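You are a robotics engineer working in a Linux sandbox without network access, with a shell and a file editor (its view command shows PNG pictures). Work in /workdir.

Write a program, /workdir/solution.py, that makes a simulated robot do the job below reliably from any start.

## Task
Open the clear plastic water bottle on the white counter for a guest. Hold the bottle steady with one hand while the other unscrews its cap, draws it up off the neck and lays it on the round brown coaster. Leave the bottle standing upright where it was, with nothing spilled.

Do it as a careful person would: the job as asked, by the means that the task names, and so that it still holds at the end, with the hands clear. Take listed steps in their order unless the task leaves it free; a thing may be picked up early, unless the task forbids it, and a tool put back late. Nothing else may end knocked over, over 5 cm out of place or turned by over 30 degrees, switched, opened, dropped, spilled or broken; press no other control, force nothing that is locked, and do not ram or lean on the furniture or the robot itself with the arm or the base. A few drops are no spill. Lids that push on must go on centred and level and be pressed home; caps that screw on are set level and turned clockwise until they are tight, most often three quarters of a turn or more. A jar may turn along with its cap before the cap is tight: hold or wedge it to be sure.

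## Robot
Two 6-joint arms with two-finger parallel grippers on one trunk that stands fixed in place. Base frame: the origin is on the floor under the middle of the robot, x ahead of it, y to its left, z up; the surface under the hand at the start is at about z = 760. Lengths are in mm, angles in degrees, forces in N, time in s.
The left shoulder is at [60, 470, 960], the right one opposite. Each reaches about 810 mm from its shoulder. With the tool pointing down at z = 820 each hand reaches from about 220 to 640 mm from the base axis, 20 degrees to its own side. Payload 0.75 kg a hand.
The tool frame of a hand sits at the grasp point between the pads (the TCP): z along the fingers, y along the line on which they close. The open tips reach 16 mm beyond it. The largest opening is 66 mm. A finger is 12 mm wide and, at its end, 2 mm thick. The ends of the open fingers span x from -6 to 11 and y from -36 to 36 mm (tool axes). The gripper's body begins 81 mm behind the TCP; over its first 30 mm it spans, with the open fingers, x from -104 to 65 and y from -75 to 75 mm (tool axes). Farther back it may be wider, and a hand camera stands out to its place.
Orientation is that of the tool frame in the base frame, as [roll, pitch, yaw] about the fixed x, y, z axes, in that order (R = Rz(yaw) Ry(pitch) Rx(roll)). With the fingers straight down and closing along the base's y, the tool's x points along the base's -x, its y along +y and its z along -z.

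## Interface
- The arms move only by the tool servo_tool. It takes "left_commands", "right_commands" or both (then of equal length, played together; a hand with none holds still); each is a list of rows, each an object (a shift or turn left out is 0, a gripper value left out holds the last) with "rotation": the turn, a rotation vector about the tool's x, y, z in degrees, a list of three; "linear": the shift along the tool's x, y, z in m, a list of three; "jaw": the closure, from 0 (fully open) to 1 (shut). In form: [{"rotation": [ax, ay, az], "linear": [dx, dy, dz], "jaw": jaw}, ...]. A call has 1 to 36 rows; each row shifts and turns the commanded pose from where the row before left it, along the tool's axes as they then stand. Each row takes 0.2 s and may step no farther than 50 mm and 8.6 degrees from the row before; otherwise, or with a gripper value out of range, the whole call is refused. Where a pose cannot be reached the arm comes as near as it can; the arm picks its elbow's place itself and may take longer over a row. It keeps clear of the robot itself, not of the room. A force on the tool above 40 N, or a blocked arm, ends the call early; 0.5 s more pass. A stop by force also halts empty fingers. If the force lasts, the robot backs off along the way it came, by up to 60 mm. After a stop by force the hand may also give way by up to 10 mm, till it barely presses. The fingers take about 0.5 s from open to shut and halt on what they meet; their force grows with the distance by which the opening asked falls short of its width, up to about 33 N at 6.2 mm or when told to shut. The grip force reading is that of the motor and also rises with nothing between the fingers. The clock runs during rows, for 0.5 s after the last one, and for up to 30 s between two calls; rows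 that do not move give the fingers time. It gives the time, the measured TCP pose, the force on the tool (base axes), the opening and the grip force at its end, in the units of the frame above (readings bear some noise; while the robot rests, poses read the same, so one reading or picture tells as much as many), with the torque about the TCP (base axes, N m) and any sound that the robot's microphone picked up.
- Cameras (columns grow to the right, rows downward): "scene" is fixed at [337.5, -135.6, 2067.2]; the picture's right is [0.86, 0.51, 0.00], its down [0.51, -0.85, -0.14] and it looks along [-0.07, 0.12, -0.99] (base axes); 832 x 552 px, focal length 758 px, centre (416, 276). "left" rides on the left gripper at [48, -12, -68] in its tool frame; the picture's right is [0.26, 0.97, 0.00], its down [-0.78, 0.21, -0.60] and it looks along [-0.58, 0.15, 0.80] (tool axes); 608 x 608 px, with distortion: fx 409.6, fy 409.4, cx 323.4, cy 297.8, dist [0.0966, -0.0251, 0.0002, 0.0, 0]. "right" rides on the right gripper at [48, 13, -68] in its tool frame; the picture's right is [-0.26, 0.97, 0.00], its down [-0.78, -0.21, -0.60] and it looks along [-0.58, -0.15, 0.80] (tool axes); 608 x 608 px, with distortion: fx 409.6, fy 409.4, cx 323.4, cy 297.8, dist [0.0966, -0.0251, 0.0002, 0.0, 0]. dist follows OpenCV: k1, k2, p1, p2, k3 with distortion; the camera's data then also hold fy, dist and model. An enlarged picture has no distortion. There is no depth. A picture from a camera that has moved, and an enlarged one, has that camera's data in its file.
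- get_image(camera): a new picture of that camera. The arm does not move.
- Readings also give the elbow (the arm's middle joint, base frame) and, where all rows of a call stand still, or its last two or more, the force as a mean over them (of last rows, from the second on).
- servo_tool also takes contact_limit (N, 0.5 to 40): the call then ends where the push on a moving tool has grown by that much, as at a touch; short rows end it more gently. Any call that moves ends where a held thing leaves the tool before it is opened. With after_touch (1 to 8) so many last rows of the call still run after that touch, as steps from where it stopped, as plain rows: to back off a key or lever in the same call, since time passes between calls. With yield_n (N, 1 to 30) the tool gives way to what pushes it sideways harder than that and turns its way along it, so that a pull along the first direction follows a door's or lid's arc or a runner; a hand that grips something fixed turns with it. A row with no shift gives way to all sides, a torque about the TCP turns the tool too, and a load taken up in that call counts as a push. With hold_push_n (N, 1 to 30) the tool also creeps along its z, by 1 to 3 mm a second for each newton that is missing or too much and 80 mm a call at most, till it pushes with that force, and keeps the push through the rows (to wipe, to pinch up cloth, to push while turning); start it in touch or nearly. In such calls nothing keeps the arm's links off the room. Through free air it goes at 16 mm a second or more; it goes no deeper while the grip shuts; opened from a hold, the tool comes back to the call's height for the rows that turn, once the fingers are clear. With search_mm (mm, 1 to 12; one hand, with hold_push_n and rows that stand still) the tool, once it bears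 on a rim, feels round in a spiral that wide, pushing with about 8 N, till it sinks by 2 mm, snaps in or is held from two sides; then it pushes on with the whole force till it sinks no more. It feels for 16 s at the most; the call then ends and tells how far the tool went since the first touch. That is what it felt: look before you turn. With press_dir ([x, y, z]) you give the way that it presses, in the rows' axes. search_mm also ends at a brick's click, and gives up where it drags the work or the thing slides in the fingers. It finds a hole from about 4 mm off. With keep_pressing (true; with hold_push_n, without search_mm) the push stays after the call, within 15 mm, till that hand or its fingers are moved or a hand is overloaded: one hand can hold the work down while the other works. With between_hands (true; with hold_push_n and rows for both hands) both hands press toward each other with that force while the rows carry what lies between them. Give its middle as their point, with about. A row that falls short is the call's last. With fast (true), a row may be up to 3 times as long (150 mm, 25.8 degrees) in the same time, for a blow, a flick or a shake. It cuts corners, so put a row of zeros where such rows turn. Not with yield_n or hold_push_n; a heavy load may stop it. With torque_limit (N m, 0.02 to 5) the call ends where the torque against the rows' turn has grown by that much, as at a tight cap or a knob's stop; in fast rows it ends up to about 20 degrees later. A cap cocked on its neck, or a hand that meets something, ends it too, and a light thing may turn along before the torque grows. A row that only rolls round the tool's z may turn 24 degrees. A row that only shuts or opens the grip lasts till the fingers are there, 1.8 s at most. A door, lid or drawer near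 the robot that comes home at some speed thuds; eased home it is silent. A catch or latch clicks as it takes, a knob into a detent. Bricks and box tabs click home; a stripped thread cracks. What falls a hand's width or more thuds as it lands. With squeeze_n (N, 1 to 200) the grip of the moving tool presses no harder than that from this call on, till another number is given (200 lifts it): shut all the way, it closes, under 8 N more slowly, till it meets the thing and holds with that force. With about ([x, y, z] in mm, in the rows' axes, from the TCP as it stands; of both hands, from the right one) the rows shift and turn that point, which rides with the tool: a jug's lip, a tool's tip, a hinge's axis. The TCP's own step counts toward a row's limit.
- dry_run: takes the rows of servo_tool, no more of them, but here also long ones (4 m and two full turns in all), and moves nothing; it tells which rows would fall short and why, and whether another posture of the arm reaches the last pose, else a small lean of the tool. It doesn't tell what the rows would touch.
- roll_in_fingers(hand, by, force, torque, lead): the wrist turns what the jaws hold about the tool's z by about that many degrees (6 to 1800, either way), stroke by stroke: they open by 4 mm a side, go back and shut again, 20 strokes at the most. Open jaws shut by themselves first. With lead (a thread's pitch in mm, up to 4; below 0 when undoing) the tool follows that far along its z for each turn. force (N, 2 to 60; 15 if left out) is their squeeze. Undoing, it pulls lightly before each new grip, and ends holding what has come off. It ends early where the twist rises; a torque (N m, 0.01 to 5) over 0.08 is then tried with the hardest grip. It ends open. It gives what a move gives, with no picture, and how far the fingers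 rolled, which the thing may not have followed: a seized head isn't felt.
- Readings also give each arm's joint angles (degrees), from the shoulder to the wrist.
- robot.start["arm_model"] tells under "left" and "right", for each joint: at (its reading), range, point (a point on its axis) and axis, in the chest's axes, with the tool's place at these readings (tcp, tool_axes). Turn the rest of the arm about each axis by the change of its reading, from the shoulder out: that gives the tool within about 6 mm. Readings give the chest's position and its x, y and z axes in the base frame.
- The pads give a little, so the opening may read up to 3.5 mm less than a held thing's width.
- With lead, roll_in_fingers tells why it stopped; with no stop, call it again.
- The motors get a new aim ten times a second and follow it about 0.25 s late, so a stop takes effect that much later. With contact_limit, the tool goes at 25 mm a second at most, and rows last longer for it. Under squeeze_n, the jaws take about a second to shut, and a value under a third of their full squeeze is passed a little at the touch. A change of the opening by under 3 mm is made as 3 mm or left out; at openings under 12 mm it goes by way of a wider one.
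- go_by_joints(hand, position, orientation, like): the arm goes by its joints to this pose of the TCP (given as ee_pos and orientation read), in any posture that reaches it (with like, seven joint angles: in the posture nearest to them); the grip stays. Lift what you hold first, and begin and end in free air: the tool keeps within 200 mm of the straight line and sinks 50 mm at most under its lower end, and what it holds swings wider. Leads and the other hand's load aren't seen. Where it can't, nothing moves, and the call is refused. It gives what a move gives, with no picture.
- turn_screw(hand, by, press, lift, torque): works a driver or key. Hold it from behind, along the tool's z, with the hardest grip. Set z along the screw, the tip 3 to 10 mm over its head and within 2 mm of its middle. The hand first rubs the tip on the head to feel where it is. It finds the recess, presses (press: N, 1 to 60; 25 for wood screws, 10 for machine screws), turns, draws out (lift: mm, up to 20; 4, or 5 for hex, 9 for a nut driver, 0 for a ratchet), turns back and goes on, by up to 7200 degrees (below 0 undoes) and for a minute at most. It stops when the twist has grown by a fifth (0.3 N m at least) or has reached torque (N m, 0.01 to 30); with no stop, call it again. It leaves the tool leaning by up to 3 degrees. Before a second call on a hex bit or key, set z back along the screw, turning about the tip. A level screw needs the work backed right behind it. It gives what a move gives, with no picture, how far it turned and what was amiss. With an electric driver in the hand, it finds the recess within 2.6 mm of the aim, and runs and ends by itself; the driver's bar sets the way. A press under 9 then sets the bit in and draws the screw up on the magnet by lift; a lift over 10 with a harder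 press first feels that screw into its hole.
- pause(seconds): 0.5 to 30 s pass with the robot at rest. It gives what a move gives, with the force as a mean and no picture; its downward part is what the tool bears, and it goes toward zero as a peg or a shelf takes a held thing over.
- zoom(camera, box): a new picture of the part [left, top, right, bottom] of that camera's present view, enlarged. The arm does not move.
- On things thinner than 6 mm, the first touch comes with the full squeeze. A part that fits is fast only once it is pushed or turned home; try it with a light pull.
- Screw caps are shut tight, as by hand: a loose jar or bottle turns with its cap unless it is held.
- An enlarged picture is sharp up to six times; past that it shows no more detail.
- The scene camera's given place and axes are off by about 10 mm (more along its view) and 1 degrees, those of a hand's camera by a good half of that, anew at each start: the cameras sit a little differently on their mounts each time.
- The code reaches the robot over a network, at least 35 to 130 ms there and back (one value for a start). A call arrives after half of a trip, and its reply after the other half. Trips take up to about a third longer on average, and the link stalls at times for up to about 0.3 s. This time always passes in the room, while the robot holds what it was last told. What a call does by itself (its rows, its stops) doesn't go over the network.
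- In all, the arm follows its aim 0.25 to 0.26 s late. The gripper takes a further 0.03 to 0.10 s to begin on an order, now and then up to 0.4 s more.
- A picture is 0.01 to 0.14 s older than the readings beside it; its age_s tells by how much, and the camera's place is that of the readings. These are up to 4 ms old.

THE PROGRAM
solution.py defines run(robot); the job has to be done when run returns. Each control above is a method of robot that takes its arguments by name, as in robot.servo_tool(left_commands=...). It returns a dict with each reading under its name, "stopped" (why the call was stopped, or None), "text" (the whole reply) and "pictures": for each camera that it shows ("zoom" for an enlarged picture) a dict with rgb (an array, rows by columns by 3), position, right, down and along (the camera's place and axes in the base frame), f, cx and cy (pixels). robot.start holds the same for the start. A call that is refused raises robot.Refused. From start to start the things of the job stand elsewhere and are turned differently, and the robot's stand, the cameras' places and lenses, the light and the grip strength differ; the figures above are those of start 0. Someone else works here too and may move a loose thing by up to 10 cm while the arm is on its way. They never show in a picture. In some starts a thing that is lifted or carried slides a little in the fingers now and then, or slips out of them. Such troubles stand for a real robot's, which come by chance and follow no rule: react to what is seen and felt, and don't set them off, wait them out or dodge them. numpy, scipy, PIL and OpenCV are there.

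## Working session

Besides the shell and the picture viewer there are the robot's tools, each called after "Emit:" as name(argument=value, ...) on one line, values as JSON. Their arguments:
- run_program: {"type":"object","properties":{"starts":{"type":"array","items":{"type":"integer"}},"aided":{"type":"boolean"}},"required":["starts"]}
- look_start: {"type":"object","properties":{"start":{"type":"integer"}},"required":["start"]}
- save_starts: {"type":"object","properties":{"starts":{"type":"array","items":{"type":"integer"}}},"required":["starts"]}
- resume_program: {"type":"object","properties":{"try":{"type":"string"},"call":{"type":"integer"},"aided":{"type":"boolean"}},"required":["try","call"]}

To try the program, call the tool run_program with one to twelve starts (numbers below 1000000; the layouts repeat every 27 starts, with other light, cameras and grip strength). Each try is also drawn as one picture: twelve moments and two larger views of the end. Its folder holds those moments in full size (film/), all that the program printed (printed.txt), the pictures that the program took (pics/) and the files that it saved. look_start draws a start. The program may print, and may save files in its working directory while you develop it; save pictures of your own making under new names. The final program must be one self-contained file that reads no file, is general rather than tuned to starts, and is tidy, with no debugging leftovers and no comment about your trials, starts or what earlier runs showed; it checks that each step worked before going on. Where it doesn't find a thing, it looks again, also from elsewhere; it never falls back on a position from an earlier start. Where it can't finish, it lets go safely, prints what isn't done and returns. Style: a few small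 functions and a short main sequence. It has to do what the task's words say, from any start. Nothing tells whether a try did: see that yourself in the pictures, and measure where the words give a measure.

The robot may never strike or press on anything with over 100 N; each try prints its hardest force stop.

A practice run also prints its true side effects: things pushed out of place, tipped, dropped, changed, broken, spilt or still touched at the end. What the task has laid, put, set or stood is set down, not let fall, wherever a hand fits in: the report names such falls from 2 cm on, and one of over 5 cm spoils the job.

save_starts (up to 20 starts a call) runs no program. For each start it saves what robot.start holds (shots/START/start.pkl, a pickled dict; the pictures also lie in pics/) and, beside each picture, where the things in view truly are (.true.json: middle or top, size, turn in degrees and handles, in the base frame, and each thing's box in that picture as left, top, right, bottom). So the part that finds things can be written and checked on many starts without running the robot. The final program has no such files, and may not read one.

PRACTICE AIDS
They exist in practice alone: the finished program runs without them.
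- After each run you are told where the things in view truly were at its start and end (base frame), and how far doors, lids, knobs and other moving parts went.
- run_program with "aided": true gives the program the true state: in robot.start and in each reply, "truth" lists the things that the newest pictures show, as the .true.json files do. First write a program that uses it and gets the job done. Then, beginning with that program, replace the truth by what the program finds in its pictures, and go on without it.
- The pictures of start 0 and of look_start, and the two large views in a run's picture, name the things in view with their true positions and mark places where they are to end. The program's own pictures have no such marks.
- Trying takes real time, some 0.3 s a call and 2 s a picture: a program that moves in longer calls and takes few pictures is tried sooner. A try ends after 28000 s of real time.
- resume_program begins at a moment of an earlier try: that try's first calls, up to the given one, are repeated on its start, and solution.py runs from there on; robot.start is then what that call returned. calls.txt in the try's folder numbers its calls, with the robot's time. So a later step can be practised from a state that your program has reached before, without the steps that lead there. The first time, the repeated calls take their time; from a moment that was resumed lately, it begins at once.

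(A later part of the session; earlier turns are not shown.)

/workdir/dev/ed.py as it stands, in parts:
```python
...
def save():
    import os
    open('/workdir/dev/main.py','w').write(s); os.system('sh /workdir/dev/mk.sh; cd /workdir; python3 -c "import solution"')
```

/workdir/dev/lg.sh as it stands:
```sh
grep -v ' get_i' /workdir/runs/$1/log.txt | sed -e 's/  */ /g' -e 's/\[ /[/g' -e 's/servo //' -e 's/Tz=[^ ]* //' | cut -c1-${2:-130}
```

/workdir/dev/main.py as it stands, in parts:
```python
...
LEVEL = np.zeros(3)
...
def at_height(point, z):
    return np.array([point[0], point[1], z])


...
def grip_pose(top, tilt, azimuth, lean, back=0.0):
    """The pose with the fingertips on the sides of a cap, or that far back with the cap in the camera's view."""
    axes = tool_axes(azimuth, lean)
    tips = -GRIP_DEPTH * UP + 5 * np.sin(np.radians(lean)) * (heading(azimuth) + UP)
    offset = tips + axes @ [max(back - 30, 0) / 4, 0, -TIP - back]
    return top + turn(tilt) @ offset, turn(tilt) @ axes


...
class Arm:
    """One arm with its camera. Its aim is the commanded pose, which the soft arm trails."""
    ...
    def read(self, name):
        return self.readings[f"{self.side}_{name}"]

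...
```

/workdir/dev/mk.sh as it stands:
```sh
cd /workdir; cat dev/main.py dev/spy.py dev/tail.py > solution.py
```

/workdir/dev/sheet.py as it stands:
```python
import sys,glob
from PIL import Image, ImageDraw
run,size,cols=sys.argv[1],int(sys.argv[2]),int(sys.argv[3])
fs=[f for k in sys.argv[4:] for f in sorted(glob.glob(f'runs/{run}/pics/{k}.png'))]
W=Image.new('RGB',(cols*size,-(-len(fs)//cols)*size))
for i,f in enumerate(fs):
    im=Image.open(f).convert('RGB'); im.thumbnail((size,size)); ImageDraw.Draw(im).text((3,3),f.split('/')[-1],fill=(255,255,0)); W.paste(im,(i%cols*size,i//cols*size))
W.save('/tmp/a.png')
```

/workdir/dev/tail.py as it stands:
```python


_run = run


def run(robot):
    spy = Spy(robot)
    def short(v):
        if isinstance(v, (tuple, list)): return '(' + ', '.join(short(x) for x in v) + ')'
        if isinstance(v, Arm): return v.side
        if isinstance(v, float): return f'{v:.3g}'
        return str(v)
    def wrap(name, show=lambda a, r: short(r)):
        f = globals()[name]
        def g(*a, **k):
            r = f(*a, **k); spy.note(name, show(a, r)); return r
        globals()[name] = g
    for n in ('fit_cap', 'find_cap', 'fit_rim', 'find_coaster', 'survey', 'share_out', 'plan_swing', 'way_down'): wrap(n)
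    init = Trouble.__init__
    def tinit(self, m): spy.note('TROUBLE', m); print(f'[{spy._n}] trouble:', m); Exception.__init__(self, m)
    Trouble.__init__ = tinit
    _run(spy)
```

```bash
cd /workdir && for s in 14 13; do echo "== $s"; sh dev/lg.sh 015_start$s 150 | grep -v fit_ | sed -n '/dry_r/,$p' | grep -v ' lx\|go_by' | sed 's/| w .*\(right hand would\|every row\)/\1/' | cut -c1-125 | awk '/dry_r/{n++; if(n>3 && !/every/) next} {print}' | head -60; done; grep dry_r runs/015_start1[34]/log.txt | sed 's/.*would fall short//' | cut -c1-200 | sort | uniq -c | sort -rn | head -20
```

```text
== 14
96 dry_r rx12 right hand would fall short: row 12 (row 12: the arm would meet the robot's body; shor
97 dry_r rx13 right hand would fall short: row 13 (row 13: the arm would meet the robot's body; shor
98 dry_r rx13 right hand would fall short: row 13 (row 13: the arm would meet the robot's body; shor
 # way_down None
136 dry_r rx12 every row is in reach
 # way_down (77.9, 40)
137 rx18 t=134 p=[196.5 -239.6 1079.6] F=[7 8 4] o=30.3 g=30.0 | w [412 134 867] y46 t1 | l [196 -244 1053] y-5 t20 
138 rx10 t=136 p=[278.6 -311.3 861.9] F=[-1 0 6] o=30.3 g=30.2 | w [412 135 867] y46 t1 | l [273 -304 844] y-1 t20 
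139 rx6 t=138 p=[343.5 -210.1 799.1] F=[-7 -6 6] o=30.3 g=30.0 | w [412 135 867] y46 t1 | l [338 -200 783] y-2 t19 
140 rx12 hold_push_n=2 t=141 p=[344.1 -209.7 787. ] F=[-7 -5 7] o=30.3 g=30.2 | w [413 135 867] y46 t1 | l [340 -199 771] y-2
141 rx5 hold_push_n=2 t=143 p=[344.9 -208.9 786.5] F=[-7 -6 8] o=30.3 g=29.9 | w [412 135 867] y46 t1 | l [340 -198 771] y-2 
142 rx2 jaw=0.35 t=144 p=[344.7 -208.8 786. ] F=[-5 -4 3] o=43.3 g=0.0 | w [413 135 867] y46 t1 | l [342 -195 766] y-1 t0 
143 rx5 t=145 p=[341.4 -211.7 818.8] F=[1 2 -10] o=43.3 g=0.1 | w [413 135 867] y46 t1 | l [342 -195 766] y-1 t0 
144 rx2 jaw=0.00 t=147 p=[342.2 -210.6 820.1] F=[6 3 -8] o=65.9 g=0.1 | w [413 135 867] y46 t1 | l [342 -195 766] y-1 t0 
145 rx8 t=149 p=[336.9 -249. 913.6] F=[12 6 -6] o=65.9 g=0.1 | w [413 135 867] y46 t1 | l [342 -195 766] y-1 t0 
146 rx8 t=151 p=[340.2 -248.1 1084.9] F=[2 1 -8] o=65.9 g=0.0 | w [413 135 867] y46 t1 | l [342 -195 766] y-1 t0 
153 zoom scene | w [412 135 866] y46 t0 | l [342 -195 766] y-1 t0 4.98 times; it has an f, cx and cy of its own
 # find_cap [348.1 -207.7 776. ]
 # find_coaster [288. -280. 766.]
 # survey ([348.1 -207.7 776. ], [288. -280. 766.])
154 dry_r rx10 every row is in reach
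 # way_down (12.3, 30)
155 rx13 t=165 p=[265.7 -229. 1044. ] F=[-1 -2 4] o=65.9 g=0.0 | w [412 135 866] y46 t0 | l [342 -195 766] y-1 t0 
156 rx7 t=167 p=[265.7 -223.6 875.8] F=[1 1 6] o=65.9 g=0.0 | w [412 135 866] y46 t0 | l [342 -195 766] y-1 t0 
157 rx1 t=168 p=[270.6 -224.3 864. ] F=[-1 1 7] o=65.9 g=0.1 | w [412 135 866] y46 t0 | l [342 -195 766] y-1 t0 
159 rx3 t=169 p=[297.6 -195.6 806.9] F=[-5 -9 5] o=65.9 g=0.0 | w [412 135 866] y46 t0 | l [342 -195 766] y-1 t0 
161 rx5 t=171 p=[327.9 -191.2 775.9] F=[-8 -8 10] o=65.9 g=0.1 | w [412 135 866] y46 t0 | l [342 -195 766] y-1 t0 
163 rx6 t=173 p=[327.4 -194.5 778.1] F=[-6 -7 7] o=65.9 g=0.1 | w [412 135 866] y46 t0 | l [342 -195 766] y-1 t0 
165 rx2 jaw=1.00 t=175 p=[327.9 -194.1 777.6] F=[-6 -6 5] o=30.7 g=29.7 | w [412 135 866] y46 t0 | l [342 -195 767] y-1 t0 
166 rx5 t=176 p=[325.4 -197.5 815.3] F=[0 0 -10] o=30.7 g=29.6 | w [412 135 866] y46 t0 | l [337 -201 803] y-1 t3 
167 dry_r rx10 every row is in reach
 # way_down (9.8, 30)
168 rx17 t=180 p=[211.4 -285. 1051.6] F=[6 10 4] o=30.3 g=29.6 | w [412 135 866] y46 t0 | l [225 -293 1039] y-4 t1 
169 rx8 t=182 p=[202.8 -297.2 882.6] F=[1 0 8] o=30.7 g=29.6 | w [412 135 866] y46 t0 | l [218 -301 872] y-3 t1 
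 # find_coaster [262.1 -260.4 760.7]
171 rx5 t=184 p=[253.7 -264.8 802.6] F=[-5 -6 6] o=30.7 g=30.2 | w [412 135 866] y46 t0 | l [269 -265 793] y-1 t1 
172 rx12 hold_push_n=2 t=185 p=[254.1 -264.4 802.2] F=[-5 -7 6] o=30.7 g=29.9 | w [412 135 866] y46 t0 | l [270 -265 792] y-1
173 rx2 jaw=0.35 t=186 p=[254.7 -263.7 802.2] F=[-3 -5 7] o=42.5 g=0.0 | w [412 135 866] y46 t0 | l [273 -265 772] y-1 t0 
174 rx5 t=188 p=[251.7 -267.2 838.6] F=[1 1 -10] o=42.5 g=0.0 | w [412 135 866] y46 t0 | l [273 -265 772] y-1 t0 
175 rx2 jaw=0.00 t=189 p=[252.3 -266.5 839.2] F=[2 4 -8] o=65.5 g=0.0 | w [412 135 866] y46 t0 | l [273 -265 772] y-1 t0 
176 rx8 t=191 p=[221.6 -270.7 934.9] F=[2 3 -10] o=65.5 g=0.1 | w [412 135 866] y46 t0 | l [273 -265 772] y-1 t0 
177 rx7 t=193 p=[222.1 -266.2 1090.3] F=[0 3 -8] o=65.5 g=0.1 | w [412 135 866] y46 t0 | l [273 -265 772] y-1 t0 
180 zoom scene | w [412 135 866] y46 t0 | l [273 -265 772] y-1 t0 4.97 times; it has an f, cx and cy of its own
 # find_cap [278.8 -276.7 776. ]
 # find_coaster [288.1 -280. 766. ]
 # survey ([278.8 -276.7 776. ], [288.1 -280. 766. ])
== 13
79 dry_r rx10 right hand would fall short: row 10 (row 10: the arm would meet the robot's body; short
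80 dry_r rx10 every row is in reach
 # way_down (42.7, 40)
81 rx14 t=115 p=[206.9 -180.7 1066. ] F=[5 12 3] o=30.4 g=32.5 | w [336 98 867] y68 t1 | l [216 -194 1043] y-24 t15 
82 rx9 t=117 p=[212.3 -181.9 867.9] F=[-3 1 4] o=30.4 g=33.3 | w [336 98 867] y68 t1 | l [237 -193 855] y-26 t11 
 # find_coaster [242.9 -99.9 760.7]
84 rx5 t=119 p=[230.3 -130.6 818.3] F=[-1 -10 7] o=30.4 g=32.8 | w [336 98 867] y68 t1 | l [257 -139 808] y-25 t12 right hand
85 rx12 hold_push_n=2 t=120 p=[230.7 -130. 818.3] F=[-2 -9 6] o=30.4 g=33.2 | w [336 98 867] y68 t1 | l [257 -138 808] y-25 t
86 rx2 jaw=0.35 t=121 p=[230.3 -129.6 817.8] F=[-1 -10 6] o=42.5 g=0.0 | w [336 98 867] y68 t1 | l [251 -141 772] y-24 t0 
87 rx5 t=123 p=[230.7 -133. 850.4] F=[0 1 -8] o=42.5 g=0.0 | w [336 98 867] y68 t1 | l [251 -141 772] y-24 t0 
88 rx2 jaw=0.00 t=124 p=[230.1 -131.4 851.5] F=[-1 3 -7] o=65.9 g=0.1 | w [336 98 867] y68 t1 | l [251 -141 772] y-24 t0 
89 rx8 t=126 p=[199. -158.4 947.6] F=[5 14 -4] o=65.9 g=0.1 | w [336 98 867] y68 t1 | l [251 -141 772] y-24 t0 
90 rx6 t=128 p=[194.5 -160.5 1085.8] F=[2 3 -8] o=65.9 g=0.0 | w [336 98 867] y68 t1 | l [251 -141 772] y-24 t0 
97 zoom scene | w [335 98 866] y68 t0 | l [251 -141 772] y-24 t0 4.97 times; it has an f, cx and cy of its own
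 # find_cap [262.1 -145.7 776. ]
 # find_coaster [285. -113.8 766. ]
 # survey ([262.1 -145.7 776. ], [285. -113.8 766. ])
98 dry_r rx9 right hand would fall short: row 9 (row 9: the arm would meet the robot's body; short 
101 dry_r rx9 every row is in reach
 # way_down (73.1, 30)
102 rx15 t=143 p=[239.6 -225.7 1039.8] F=[9 9 6] o=65.9 g=0.2 | w [335 98 866] y68 t0 | l [251 -141 772] y-24 t0 
103 rx7 t=145 p=[237. -228.4 881.2] F=[0 0 7] o=65.9 g=0.1 | w [335 98 866] y68 t0 | l [251 -141 772] y-24 t0 
104 rx1 t=146 p=[235. -225.2 861.2] F=[-6 -10 4] o=65.9 g=0.0 | w [335 98 866] y68 t0 | l [251 -141 772] y-24 t0 
106 rx4 t=147 p=[242.9 -161.8 814.3] F=[-4 -8 6] o=65.9 g=0.0 | w [335 98 866] y68 t0 | l [251 -141 772] y-24 t0 
108 rx5 t=148 p=[244.4 -157.4 808. ] F=[-5 -10 5] o=65.9 g=0.0 | w [335 98 866] y68 t0 | l [251 -141 772] y-24 t0 right hand 
110 rx4 t=149 p=[244.6 -157.1 808.2] F=[-6 -9 5] o=65.9 g=0.1 | w [335 98 866] y68 t0 | l [251 -141 772] y-24 t0 right hand o
112 rx4 t=150 p=[244.7 -156.9 808.2] F=[-4 -10 5] o=65.9 g=0.0 | w [335 98 866] y68 t0 | l [251 -141 772] y-24 t0 right hand 
114 rx4 t=151 p=[245.1 -156.7 808.1] F=[-5 -8 4] o=65.9 g=0.0 | w [335 98 866] y68 t0 | l [251 -141 772] y-24 t0 right hand o
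116 rx4 t=152 p=[245.2 -156.6 808.2] F=[-5 -9 3] o=65.9 g=0.1 | w [335 98 866] y68 t0 | l [251 -141 772] y-24 t0 right hand o
118 rx4 t=153 p=[245.3 -156.4 808.2] F=[-3 -7 5] o=65.9 g=0.0 | w [335 98 866] y68 t0 | l [251 -141 772] y-24 t0 right hand o
120 rx4 t=154 p=[245.4 -156.3 808.2] F=[-4 -7 5] o=65.9 g=0.1 | w [335 98 866] y68 t0 | l [251 -141 772] y-24 t0 right hand o
 # TROUBLE the right hand does not settle at its grip
122 rx2 jaw=0.00 t=155 p=[245.5 -156.2 808.3] F=[-4 -6 4] o=65.9 g=0.0 | w [335 98 866] y68 t0 | l [251 -141 772] y-24 t0 
123 rx8 t=157 p=[234. -189.7 897.5] F=[7 11 -6] o=65.9 g=0.1 | w [335 98 866] y68 t0 | l [251 -141 772] y-24 t0 
124 rx8 t=159 p=[226.4 -194.5 1085.5] F=[2 2 -9] o=65.9 g=0.1 | w [335 98 866] y68 t0 | l [251 -141 772] y-24 t0 
127 zoom scene | w [335 98 866] y68 t0 | l [251 -141 772] y-24 t0 4.97 times; it has an f, cx and cy of its own
 # find_cap [262.2 -145.8 776. ]
 # find_coaster [285.1 -113.8 766. ]
 # survey ([262.2 -145.8 776. ], [285.1 -113.8 766. ])
132 dry_r rx10 every row is in reach
 # way_down (88, 30)
133 rx17 t=166 p=[262.3 -230.2 1039.4] F=[10 9 2] o=65.9 g=0.1 | w [335 98 866] y68 t0 | l [251 -141 772] y-24 t0 
134 rx7 t=168 p=[256.8 -230.7 880.6] F=[2 -1 7] o=65.9 g=0.1 | w [335 98 866] y68 t0 | l [251 -141 772] y-24 t0 
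135 rx1 t=169 p=[256.7 -227.5 863.5] F=[-7 -6 4] o=65.9 g=0.1 | w [335 98 866] y68 t0 | l [251 -141 772] y-24 t0 
137 rx4 t=170 p=[249.2 -166.7 807.8] F=[-6 -8 7] o=65.9 g=0.1 | w [335 98 866] y68 t0 | l [251 -141 772] y-24 t0 
139 rx5 t=172 p=[246.2 -140.8 782.2] F=[-5 -9 10] o=65.9 g=0.0 | w [335 98 866] y68 t0 | l [251 -139 772] y-24 t0 
141 rx2 jaw=1.00 t=174 p=[246.2 -139.9 780.7] F=[-6 -5 6] o=30.4 g=33.3 | w [335 98 866] y68 t0 | l [252 -137 773] y-22 t1 
142 rx5 t=175 p=[243.5 -145.6 816.1] F=[0 0 -10] o=30.4 g=33.3 | w [335 98 866] y68 t0 | l [246 -147 806] y-22 t3 
143 dry_r rx11 every row is in reach
 # way_down (27.7, 30)
144 rx20 t=180 p=[214.4 -148.2 1051.2] F=[-1 -11 -6] o=30.4 g=32.9 | w [335 98 866] y68 t0 | l [221 -164 1032] y-83 t6 
145 rx8 t=182 p=[208.8 -151.7 882.2] F=[-1 2 7] o=30.4 g=33.0 | w [335 98 866] y68 t0 | l [224 -169 866] y-85 t4 
 # find_coaster [251.9 -87.7 769.6]
147 rx5 t=184 p=[246.5 -96.3 808. ] F=[-4 -10 5] o=30.4 g=32.5 | w [335 98 866] y68 t0 | l [264 -114 794] y-85 t6 
148 rx12 hold_push_n=2 t=186 p=[248.1 -96.2 799.8] F=[-3 -10 6] o=30.4 g=32.9 | w [335 98 866] y68 t0 | l [266 -114 786] y-85
149 rx5 hold_push_n=2 t=187 p=[248.2 -95.9 799.8] F=[-2 -9 6] o=30.4 g=33.2 | w [335 98 866] y68 t0 | l [266 -113 786] y-85 t
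150 rx2 jaw=0.35 t=188 p=[248.1 -95.6 799.5] F=[-3 -6 5] o=42.5 g=0.1 | w [335 98 866] y68 t0 | l [270 -101 772] y-85 t0 
151 rx5 t=189 p=[246.1 -98.3 829.4] F=[0 -1 -11] o=42.5 g=0.1 | w [335 98 866] y68 t0 | l [270 -101 772] y-85 t0 
152 rx2 jaw=0.00 t=190 p=[246.8 -97.6 830.4] F=[0 3 -10] o=65.5 g=0.0 | w [335 98 866] y68 t0 | l [270 -101 772] y-85 t0 
153 rx8 t=193 p=[217.6 -110.1 926.9] F=[2 3 -9] o=65.5 g=0.1 | w [335 98 866] y68 t0 | l [270 -101 772] y-85 t0 
      5 : row 11 (row 11: the arm would meet the robot's body; short by 48.0 mm and 0.0 degrees; no clear posture reaches the last pose from here)
      2 : row 9 (row 9: the arm can't take that pose from this posture; short by 53.0 mm and 0.0 degrees; no clear posture reaches the last pose from here; it does with the tool turned by [-13.0, 8.0, 0.0] de
      2 : row 13 (row 13: the arm would meet the robot's body; short by 60.0 mm and 0.0 degrees; no clear posture reaches the last pose from here)
      2 : row 13 (row 13: the arm would meet the robot's body; short by 52.0 mm and 0.0 degrees; no clear posture reaches the last pose from here)
      2 : row 13 (row 13: the arm would meet the robot's body; short by 48.0 mm and 0.0 degrees; no clear posture reaches the last pose from here)
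      2 : row 12 (row 12: the arm would meet the robot's body; short by 67.0 mm and 0.0 degrees; no clear posture reaches the last pose from here)
      2 : row 12 (row 12: the arm would meet the robot's body; short by 60.0 mm and 0.0 degrees; no clear posture reaches the last pose from here)
      2 : row 12 (row 12: the arm would meet the robot's body; short by 53.0 mm and 0.0 degrees; no clear posture reaches the last pose from here)
      2 : row 12 (row 12: the arm would meet the robot's body; short by 42.0 mm and 0.0 degrees; no clear posture reaches the last pose from here)
      1 runs/015_start14/log.txt:167 dry_r rx10 | w [412 135 866] y46 t0 | l [ 337 -201  803] y-1 t3  every row is in reach
      1 runs/015_start14/log.txt:154 dry_r rx10 | w [412 135 866] y46 t0 | l [ 342 -195  766] y-1 t0  every row is in reach
      1 runs/015_start14/log.txt:136 dry_r rx12 | w [412 134 867] y46 t1 | l [ 410  128 1015] y6 t1  every row is in reach
      1 runs/015_start13/log.txt:80 dry_r rx10 | w [336  98 867] y68 t0 | l [ 326   94 1028] y25 t4  every row is in reach
      1 runs/015_start13/log.txt:143 dry_r rx11 | w [335  98 866] y68 t0 | l [ 246 -147  806] y-22 t3  every row is in reach
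      1 runs/015_start13/log.txt:132 dry_r rx10 | w [335  98 866] y68 t0 | l [ 251 -141  772] y-24 t0  every row is in reach
      1 runs/015_start13/log.txt:101 dry_r rx9 | w [335  98 866] y68 t0 | l [ 251 -141  772] y-24 t0  every row is in reach
      1 : row 9 (row 9: the arm would meet the robot's body; short by 54.0 mm and 0.0 degrees; no clear posture reaches the last pose from here; it does with the tool turned by [-10.0, 11.0, 0.0] degrees abou
      1 : row 9 (row 9: the arm would meet the robot's body; short by 52.0 mm and 0.0 degrees; no clear posture reaches the last pose from here; it does with the tool turned by [-10.0, 11.0, 0.0] degrees abou
      1 : row 9 (row 9: the arm would meet the robot's body; short by 45.0 mm and 0.0 degrees; no clear posture reaches the last pose from here; it does with the tool turned by [-7.0, 13.0, 0.0] degrees about
      1 : row 9 (row 9: the arm would meet the robot's body; short by 44.0 mm and 0.0 degrees; no clear posture reaches the last pose from here; it does with the tool turned by [-7.0, 13.0, 0.0] degrees about
```

```bash
cd /workdir && python3 dev/sheet.py 015_start4 400 4 '*_right' >/dev/null; ls runs/015_start4/pics/*right.png | tail -3; cat > dev/e6.py <<'E'

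def run(robot):
    import re
    readings = dict(robot.start)
    arm = Arm(robot, "right", readings)
    for y in (-113, -269):
        for lean in (0, 10, 20, 30, 40):
            line = f"y {y} lean {lean}: "
            for az in (-60, -30, 0, 30, 60, 75, 90, 110):
                top = np.array([400., y, 779 - 15])
                pos, axes = grip_pose(top, LEVEL, az, lean)
                first = arm.rows([(at_height(pos, 1000), axes), (pos, axes)], 150, 30)
                rows = first + [{"linear": (axes.T @ [-0.01, 0, 0]).tolist()}] * 22
                t = robot.dry_run(right_commands=rows)["text"]
                m = re.search(r"short: row (\d+).*?: (.*?);", t)
                line += f" {az}:{'ok' if not m else str(400 - 10 * (int(m[1]) - len(first))) + ('b' if 'body' in m[2] else 's' if 'stretch' in m[2] else 'p')}"
            print(line)
E
cat dev/main.py dev/e6.py > solution.py
```

```text
runs/015_start4/pics/107_right.png
runs/015_start4/pics/109_right.png
runs/015_start4/pics/119_right.png
```

Emit:
run_program(starts=[13], aided=true)

```text
start 13: the program ran to its end; ended at 5 s after 80 calls; force stops 0; side effects: none; picture: runs/016_start13/film.png
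truly, at the start (base frame, mm): water bottle middle [340.0, 103.0, 866.0], turned 64.0 degrees; coaster middle [277.0, -113.0, 763.0], turned 16.0 degrees; lid middle [340.0, 103.0, 970.0], turned 64.0 degrees; amber glass middle [540.0, 320.0, 821.0], turned 20.0 degrees; used clear glass middle [550.0, 180.0, 819.0], turned 0.0 degrees
truly, at the end (base frame, mm): water bottle middle [340.0, 103.0, 866.0], turned 64.0 degrees; coaster middle [277.0, -113.0, 763.0], turned 16.0 degrees; lid middle [340.0, 103.0, 970.0], turned 64.0 degrees; amber glass middle [540.0, 320.0, 821.0], turned 20.0 degrees; used clear glass middle [550.0, 180.0, 819.0], turned 0.0 degrees
y -113 lean 0:  -60:230b -30:220b 0:200b 30:220b 60:230b 75:230b 90:230b 110:230b
y -113 lean 10:  -60:240b -30:230b 0:220b 30:230b 60:240b 75:240b 90:230b 110:230b
y -113 lean 20:  -60:240b -30:240b 0:260b 30:250b 60:240b 75:240b 90:230b 110:230b
y -113 lean 30:  -60:260b -30:250b 0:270b 30:270b 60:260b 75:260b 90:240b 110:220b
y -113 lean 40:  -60:270b -30:270b 0:280b 30:270b 60:270b 75:260b 90:240b 110:220b
y -269 lean 0:  -60:230b -30:220b 0:200b 30:220b 60:230b 75:230b 90:230b 110:230b
y -269 lean 10:  -60:240b -30:230b 0:240b 30:230b 60:240b 75:240b 90:230b 110:230b
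y -269 lean 20:  -60:240b -30:240b 0:260b 30:260b 60:240b 75:240b 90:240b 110:230b
y -269 lean 30:  -60:260b -30:260b 0:270b 30:270b 60:260b 75:260b 90:240b 110:220b
y -269 lean 40:  -60:270b -30:270b 0:280b 30:270b 60:270p 75:260b 90:240b 110:220b
```

```bash
cd /workdir && sh dev/mk.sh && python3 - <<'E'
import glob,re
from PIL import Image, ImageDraw
tiles=[]
for s in (4,2,17,14,13,19,16,21,24,18,11,23):
    run=f'015_start{s}'; L=open(f'runs/{run}/log.txt').read().split('\n')
    pics=sorted(f for f in glob.glob(f'runs/{run}/pics/*.png') if '/000_' not in f); i=-1; seen=False
    for l in L:
        if re.match(r'\d+ (get_i|zoom)',l):
            i+=1
            if seen: break
        if 'way_down (' in l: seen=True
    im=Image.open(pics[i]).convert('RGB').crop((150,0,510,360)).point(lambda v:int(255*(v/255)**.6)); ImageDraw.Draw(im).text((3,3),pics[i][5:],fill=(255,0,0)); tiles.append(im)
W=Image.new('RGB',(4*360,3*360))
for i,t in enumerate(tiles): W.paste(t,(i%4*360,i//4*360))
W.save('/tmp/a.png')
E
```

```text
(no output)
```

View /tmp/a.png

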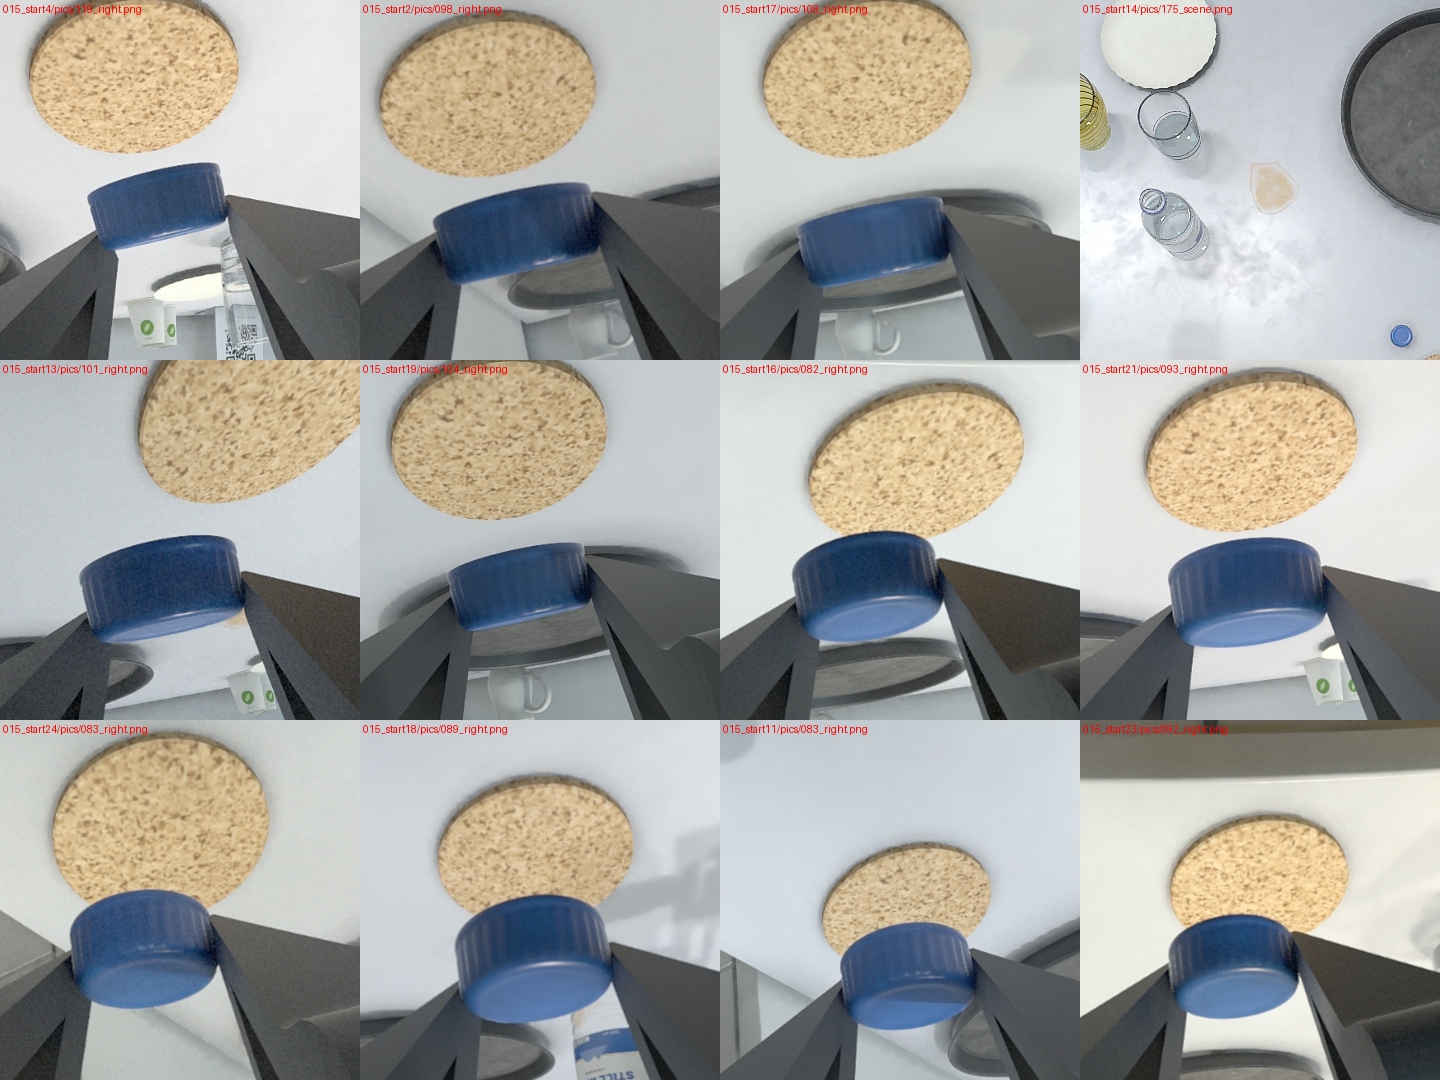

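```bash
cd /workdir && wc -l dev/main.py && sed -n 1,330p dev/main.py
```

```text
670 dev/main.py
"""Open the water bottle: one hand steadies it while the other unscrews the cap and lays it on the coaster.

Lengths are in mm and angles in degrees, in the base frame. The arms are soft and their readings are off, so each
grasp is aimed with the hand's own camera, whose place is first measured against the fingertips that it shows.
"""
import warnings
from contextlib import suppress

import cv2
import numpy as np
from scipy.ndimage import map_coordinates
from scipy.optimize import least_squares
from scipy.spatial.transform import Rotation

UP = np.array([0.0, 0.0, 1.0])
LEVEL = np.zeros(3)
COUNTER_Z = 760.0
COASTER_Z, COASTER_RADIUS = COUNTER_Z + 6, 50.0
CAP_HEIGHT = 13.0
BOTTLE_TOP_Z, LOOSE_TOP_Z = COUNTER_Z + 216, COUNTER_Z + 16
CARRY_Z, CLEAR_Z = BOTTLE_TOP_Z + 65, BOTTLE_TOP_Z + 115
WORK_AREA = np.array([[180.0, -480.0], [780.0, 480.0]])
# Outlines as (radius, height from the cap's top); the ring stays on the neck.
CAP = [(13.3, 0.0), (15.0, -0.9), (15.6, -2.5), (15.8, -CAP_HEIGHT)]
RING = [(15.9, -15.0), (15.9, -19.3)]
HOLD_DEPTH = 51.0  # the bottle's body is too wide for the jaws, so it is held by its shoulder
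GRIP_DEPTH = 12.0  # how far the fingertips reach down the cap's side
LEAST_TURN = 245.0  # the thread is longer than this, and a pull on it would only lift the bottle
TIP, WRIST = 16.0, 200.0  # from the TCP
REACH = 575.0  # from the shoulder to the wrist; a straighter arm no longer feels forces well
HAND = np.array([(x, y, z) for x in (-104, -20, 65) for y in (-75, 0, 75) for z in (-81, -160, -240, -320)])
LOOKOUTS = [(280, 330, -40), (440, 280, -100), (230, 130, 0)]  # x, y and azimuth for the left hand
ANGLES = np.radians(np.arange(0, 360, 7.5))
COMPASS = np.column_stack([np.cos(ANGLES), np.sin(ANGLES)])


class Trouble(Exception):
    """A step did not work."""


# ---- Geometry ----

def heading(azimuth):
    return np.array([np.cos(np.radians(azimuth)), np.sin(np.radians(azimuth)), 0.0])


def turn(degrees):
    return Rotation.from_rotvec(degrees, degrees=True).as_matrix()


def apart(one, other):
    return np.linalg.norm((one - other)[:2])


def at_height(point, z):
    return np.array([point[0], point[1], z])


def tool_axes(azimuth, lean):
    """Fingers that lean from straight down toward the azimuth and close along a level line."""
    z = heading(azimuth) * np.sin(np.radians(lean)) - UP * np.cos(np.radians(lean))
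    y = heading(azimuth + 90)
    return np.column_stack([np.cross(y, z), y, z])


def grip_pose(top, tilt, azimuth, lean, back=0.0):
    """The pose with the fingertips on the sides of a cap, or that far back with the cap in the camera's view."""
    axes = tool_axes(azimuth, lean)
    tips = -GRIP_DEPTH * UP + 5 * np.sin(np.radians(lean)) * (heading(azimuth) + UP)
    offset = tips + axes @ [max(back - 30, 0) / 4, 0, -TIP - back]
    return top + turn(tilt) @ offset, turn(tilt) @ axes


# ---- Pictures ----

class View:
    """A picture with its camera's place and axes."""

    def __init__(self, picture, place=None, axes=None):
        self.picture, self.rgb = picture, picture["rgb"]
        self.place = np.array(picture["position"]) if place is None else place
        self.axes = np.column_stack([picture[k] for k in ("right", "down", "along")]) if axes is None else axes
        self.focal = np.array([picture["f"], picture.get("fy", picture["f"])])
        self.centre = np.array([picture["cx"], picture["cy"]])
        self.k1, self.k2 = picture.get("dist", (0, 0))[:2]

    def stretch(self, flat):
        r2 = np.minimum((flat ** 2).sum(-1, keepdims=True), 2)
        return 1 + self.k1 * r2 + self.k2 * r2 ** 2

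    def pixels(self, points):
        local = (points - self.place) @ self.axes
        flat = local[..., :2] / np.maximum(local[..., 2:], 1)
        return flat * self.stretch(flat) * self.focal + self.centre

    def rays(self, pixels):
        flat = seen = (pixels - self.centre) / self.focal
        for _ in range(6):
            flat = seen / self.stretch(flat)
        ways = flat @ self.axes.T[:2] + self.axes[:, 2]
        return ways / np.linalg.norm(ways, axis=-1, keepdims=True)

    def slide(self, point, z):
        """The point at height z on the line of sight to this one."""
        return at_height(self.place + (point - self.place) * (z - self.place[2]) / (point[2] - self.place[2]), z)

    def colours(self, blur):
        """Red, green and blue with the camera's colour cast taken out."""
        rgb = cv2.GaussianBlur(self.rgb.astype(np.float32), (0, 0), blur)
        some = rgb[::4, ::4].reshape(-1, 3)
        grey = some[(some.min(1) > 0.7 * some.max(1)) & (some.max(1) > 50) & (some.max(1) < 250)]
        if len(grey) > 100:
            rgb /= np.median(grey / grey.mean(1, keepdims=True), 0)
        return rgb.transpose(2, 0, 1)


def sample(image, pixels):
    return map_coordinates(image, [pixels[..., 1], pixels[..., 0]], order=1, mode="nearest")


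def finger_outline():
    """Points on the edges of the open fingertips and the edges' directions, in tool axes."""
    near, far = np.array([5.1, 33.45, 16.35]), np.array([-5.1, 33.1, 15.8])
    back, tip = np.linspace(2, 30, 10), np.linspace(0.25, 0.85, 5)
    edges = [(near, np.array([0.2, 0.43, -1]), back, -1), (near, far - near, tip, 1),
             (far, np.array([-0.343, 0.09, -1]), back, 1)]
    points, ways = [], []
    for side in (-1, 1):
        for start, way, steps, sense in edges:
            points += [(start + way * t) * [1, side, 1] for t in steps]
            ways += [way * [1, side, 1] * sense * side / np.linalg.norm(way)] * len(steps)
    return np.array(points), np.array(ways)


def fit_fingers(view):
    """The shift and turn that bring the fingertips' outline onto their picture; the view is in tool axes."""
    grey = np.log(cv2.GaussianBlur(view.rgb.mean(2).astype(np.float32), (0, 0), 1) + 15)
    points, ways = finger_outline()
    along = view.pixels(points + ways) - view.pixels(points)
    out = along[:, ::-1] * [-1, 1] / np.linalg.norm(along, axis=1, keepdims=True)
    shifts = np.stack(np.meshgrid(*[np.arange(-19.5, 20, 1.5)] * 3), -1).reshape(-1, 1, 3)
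    tried = view.pixels(points + shifts)
    contrast = np.clip(sample(grey, tried + 6 * out) - sample(grey, tried - 6 * out), -0.4, 0.4)
    error = np.append(shifts[contrast.mean(1).argmax(), 0], LEVEL)

    def drawn(e):
        return view.pixels(points @ turn(e[3:]).T + e[:3])

    for span in (9, 4):
        line = drawn(error)[:, None] + np.arange(-span, span, 0.25)[:, None] * out[:, None]
        step = np.exp(sample(grey, line + out[:, None])) - np.exp(sample(grey, line - out[:, None]))
        edge, sharp = line[np.arange(len(line)), step.argmax(1)], step.max(1) > 5
        error = least_squares(lambda e: np.append(((drawn(e) - edge) * out).sum(1) * sharp, 2 * e[3:]),
                              error, loss="cauchy").x
    return error[:3], turn(error[3:])


def blue_patches(view, near):
    """The pixels of each blue patch that is wholly in view, joined over gaps like that between cap and ring."""
    r, g, b = view.colours(0.8)
    blue = (b - r > 0.22 * (b + 30)) & (b - g > 0.14 * (b + 30))
    _, labels, stats, _ = cv2.connectedComponentsWithStats(blue.astype(np.uint8))
    blue &= (stats[:, cv2.CC_STAT_AREA] > 25)[labels]
    bridge = int(7 * view.focal[0] / np.linalg.norm(near - view.place)) | 1
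    count, labels = cv2.connectedComponents(cv2.dilate(blue.astype(np.uint8), np.ones((bridge, bridge))))
    patches = [np.argwhere((labels == i) & blue)[:, ::-1] for i in range(1, count)]
    whole = [p for p in patches if len(p) > 40 and p.min() > 0 and (p.max(0) + 1 < blue.shape[::-1]).all()]
    return sorted(whole, key=len, reverse=True)[:5]


def trim(view, patch):
    """A patch without the greener blue of what may stand behind the cap."""
    r, g, b = view.colours(1.2)[:, patch[:, 1], patch[:, 0]]
    hue = (g - r) / np.maximum(b - r, 1)
    kept = np.zeros(view.rgb.shape[:2], np.uint8)
    kept[patch[:, 1], patch[:, 0]] = hue < np.median(hue) + 0.06
    _, labels, stats, _ = cv2.connectedComponentsWithStats(cv2.morphologyEx(kept, cv2.MORPH_OPEN, None))
    rest = np.argwhere((labels > 0) & (stats[:, cv2.CC_STAT_AREA] > len(patch) / 20)[labels])[:, ::-1]
    return rest if len(rest) > 40 else patch


def lathe(outline):
    return np.vstack([np.column_stack([r * COMPASS, np.full(len(COMPASS), z)]) for r, z in outline])


def fit_cap(view, patch, tilt, ringed):
    """Fit the cap's silhouette to a patch; gives its top's middle, its tilt and the misfit as part of its width."""
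    hull = cv2.convexHull(patch.astype(np.int32))[:, 0].astype(float)
    extent = (hull @ COMPASS.T).max(0)
    width = (extent[:24] + extent[24:]).max()
    cap, ring = lathe(CAP), lathe(RING) if ringed else np.zeros((0, 3))
    ray = view.rays(hull.mean(0))
    guess = view.place + ray * view.focal[0] * 35 / width
    down = view.pixels(guess - UP) - view.pixels(guess)
    counts = (ray[2] < 0.05) | (COMPASS @ down < 0.15 * np.linalg.norm(down))  # from below, the bottle veils the ring

    def misfit(x):
        body = np.vstack([cap, ring - UP * x[5]]) @ turn([x[3], x[4], 0]).T + x[:3]
        return np.r_[((view.pixels(body) @ COMPASS.T).max(0) - extent) * counts, (x[3:5] - tilt[:2]) / 2, x[5] / 3]

    x, bounds = np.r_[guess + 8 * UP, tilt[:2], 0], ([-np.inf] * 5 + [-1.5], np.inf)
    for loss in ("linear", "soft_l1"):
        x = least_squares(misfit, x, bounds=bounds, loss=loss, f_scale=0.7).x
    return x[:3], np.append(x[3:5], 0), np.abs(misfit(x)[:-3]).sum() / counts.sum() / width


def find_cap(view):
    """The cap's top, on the bottle or lying loose, or None."""
    found = []
    for patch in blue_patches(view, at_height(WORK_AREA.mean(0), BOTTLE_TOP_Z)):
        solid = len(patch) > 0.7 * cv2.contourArea(cv2.convexHull(patch.astype(np.int32)))
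        for z in (BOTTLE_TOP_Z, LOOSE_TOP_Z) if solid else ():
            top, _, misfit = fit_cap(view, patch, LEVEL, z == BOTTLE_TOP_Z)
            place = view.slide(top, z)
            inside = (WORK_AREA[0] < place[:2]).all() and (place[:2] < WORK_AREA[1]).all()
            if inside and misfit < 0.035 and abs(top[2] - z) < 90:
                found.append((misfit, place))
    return min(found, key=lambda f: f[0])[1] if found else None


def fit_rim(view, pixels, guess):
    """Fit the coaster's circle to edge pixels; gives its middle and the part of the rim that they bear out."""
    def on_plane(x):
        axes = turn([x[3], x[4], 0])
        eye, ways = (view.place - x[:3]) @ axes, rays @ axes
        return (eye - ways * eye[2] / np.minimum(ways[:, 2:], -0.01))[:, :2]

    def misfit(x):
        prior = np.append((x[2] - COASTER_Z) / 15, x[3:] / 4) * np.sqrt(len(rays) / 100)
        nearness = (view.place[2] - COASTER_Z) / (view.place[2] - x[2])
        return np.append((np.linalg.norm(on_plane(x), axis=1) - COASTER_RADIUS) * nearness, prior)

    x = start = np.append(guess, [0, 0])
    rays, leeway = view.rays(pixels), np.array([60, 60, 45, 12, 12])
    rays = rays[np.linalg.norm(on_plane(x), axis=1) < COASTER_RADIUS + 30]
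    for scale in (5, 1.5):
        x = least_squares(misfit, x, bounds=(start - leeway, start + leeway), loss="cauchy", f_scale=scale).x
    rim = on_plane(x)[np.abs(misfit(x)[:-3]) < 2.5]
    return x[:3], len(np.unique(np.arctan2(*rim.T) // np.radians(10))) / 36


def find_coaster(view, least_match=1.35):
    """The middle of the cork disc on the plain counter, or None. A whole disc matches by 1.7."""
    r, g, b = view.colours(1.4)
    cork = (r > 50) & (b < 0.76 * r) & (b > 0.36 * r) & (g < 0.9 * r) & (g > 0.66 * r)
    plain = (r > 75) & (b > 0.82 * r) & (b < 1.25 * r)
    grid = np.stack(np.meshgrid(*[np.arange(*span, 4) for span in WORK_AREA.T], COASTER_Z), -1)[:, :, 0]
    plan = cv2.remap(cork.astype(np.float32) - plain, view.pixels(grid).astype(np.float32), None, cv2.INTER_LINEAR)
    beyond = 4 * np.hypot(*np.mgrid[-17:18, -17:18]) - COASTER_RADIUS
    disc, surround = beyond < -4, (beyond > 4) & (beyond < 18)
    match = cv2.filter2D(plan, -1, disc / disc.sum() - 0.7 * surround / surround.sum(), borderType=cv2.BORDER_CONSTANT)
    if match.max() < least_match:
        return None
    edge = cork & (cv2.erode(cork.astype(np.uint8), None) == 0) & (cv2.dilate(plain.astype(np.uint8), np.ones((7, 7))) > 0)
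    middle, rim_seen = fit_rim(view, np.argwhere(edge)[:, ::-1], grid.reshape(-1, 3)[match.argmax()])
    if rim_seen < 0.35:
        return None
    return middle if view.place[2] < CARRY_Z else view.slide(middle, COASTER_Z)  # from afar its size tells too little


# ---- An arm ----

class Arm:
    """One arm with its camera. Its aim is the commanded pose, which the soft arm trails."""

    def __init__(self, robot, side, readings):
        self.robot, self.side, self.readings = robot, side, readings
        self.sign = 1 if side == "left" else -1
        self.shoulder = np.add(readings["arm_model"][side]["point"][1], readings["chest position"])
        self.aim = self.home = pos, axes = self.pose
        self.home_joints = self.read("joint angles")
        self.tilt = LEVEL  # how far from upright things seem to this arm
        self.turned = 0  # how far it has turned the cap
        view = View(readings["pictures"][side])
        view = View(view.picture, axes.T @ (view.place - pos), axes.T @ view.axes)
        shift, twist = fit_fingers(view)
        self.eye = twist.T @ (view.place - shift), twist.T @ view.axes

    def read(self, name):
        return self.readings[f"{self.side}_{name}"]

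    @property
    def pose(self):
        axes = Rotation.from_euler("xyz", self.read("orientation"), degrees=True).as_matrix()
        return np.array(self.read("ee_pos")), axes

    def look(self):
        picture = self.robot.get_image(camera=self.side)["pictures"][self.side]
        pos, axes = self.pose
        return View(picture, pos + axes @ self.eye[0], axes @ self.eye[1])

    def bearing(self, point):
        return np.degrees(np.arctan2(*(point - self.shoulder)[1::-1]))

    def stretch(self, pos, axes):
        return np.linalg.norm(pos - WRIST * axes[:, 2] - self.shoulder)

    def rows(self, aims, step, spin):
        rows = []
        for (pos, axes), (goal, facing) in zip([self.aim] + aims, aims):
            twist = Rotation.from_matrix(axes.T @ facing).as_rotvec(degrees=True)
            count = int(max(np.linalg.norm(goal - pos) / step, np.linalg.norm(twist) / spin)) + 1
            for i in range(count):
                shift = (axes @ turn(twist * i / count)).T @ (goal - pos) / count
                rows.append({"linear": (shift / 1000).tolist(), "rotation": (twist / count).tolist()})
        return rows

    def can_move(self, *poses):
        rows = self.rows([self.aim_for(*pose) for pose in poses], 80, 30)
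        return "fall short" not in self.robot.dry_run(**{f"{self.side}_commands": rows})["text"]

    def play(self, rows, **options):
        for first in range(0, len(rows), 36):
            self.readings.update(self.robot.servo_tool(**{f"{self.side}_commands": rows[first:first + 36]}, **options))
            if self.readings["stopped"]:
                self.aim = self.pose
                raise Trouble(f"the {self.side} arm was stopped ({self.readings['stopped']})")

    def follow(self, aims, step=25, spin=6):
        self.play(self.rows(aims, step, spin))
        self.aim = aims[-1]

    def aim_for(self, pos, axes):
        """The aim that gives this pose if the arm trails as it does now."""
        now, facing = self.pose
        return self.aim[0] + pos - now, axes @ facing.T @ self.aim[1]

    def move(self, *poses):
        self.follow([self.aim_for(*pose) for pose in poses])
```

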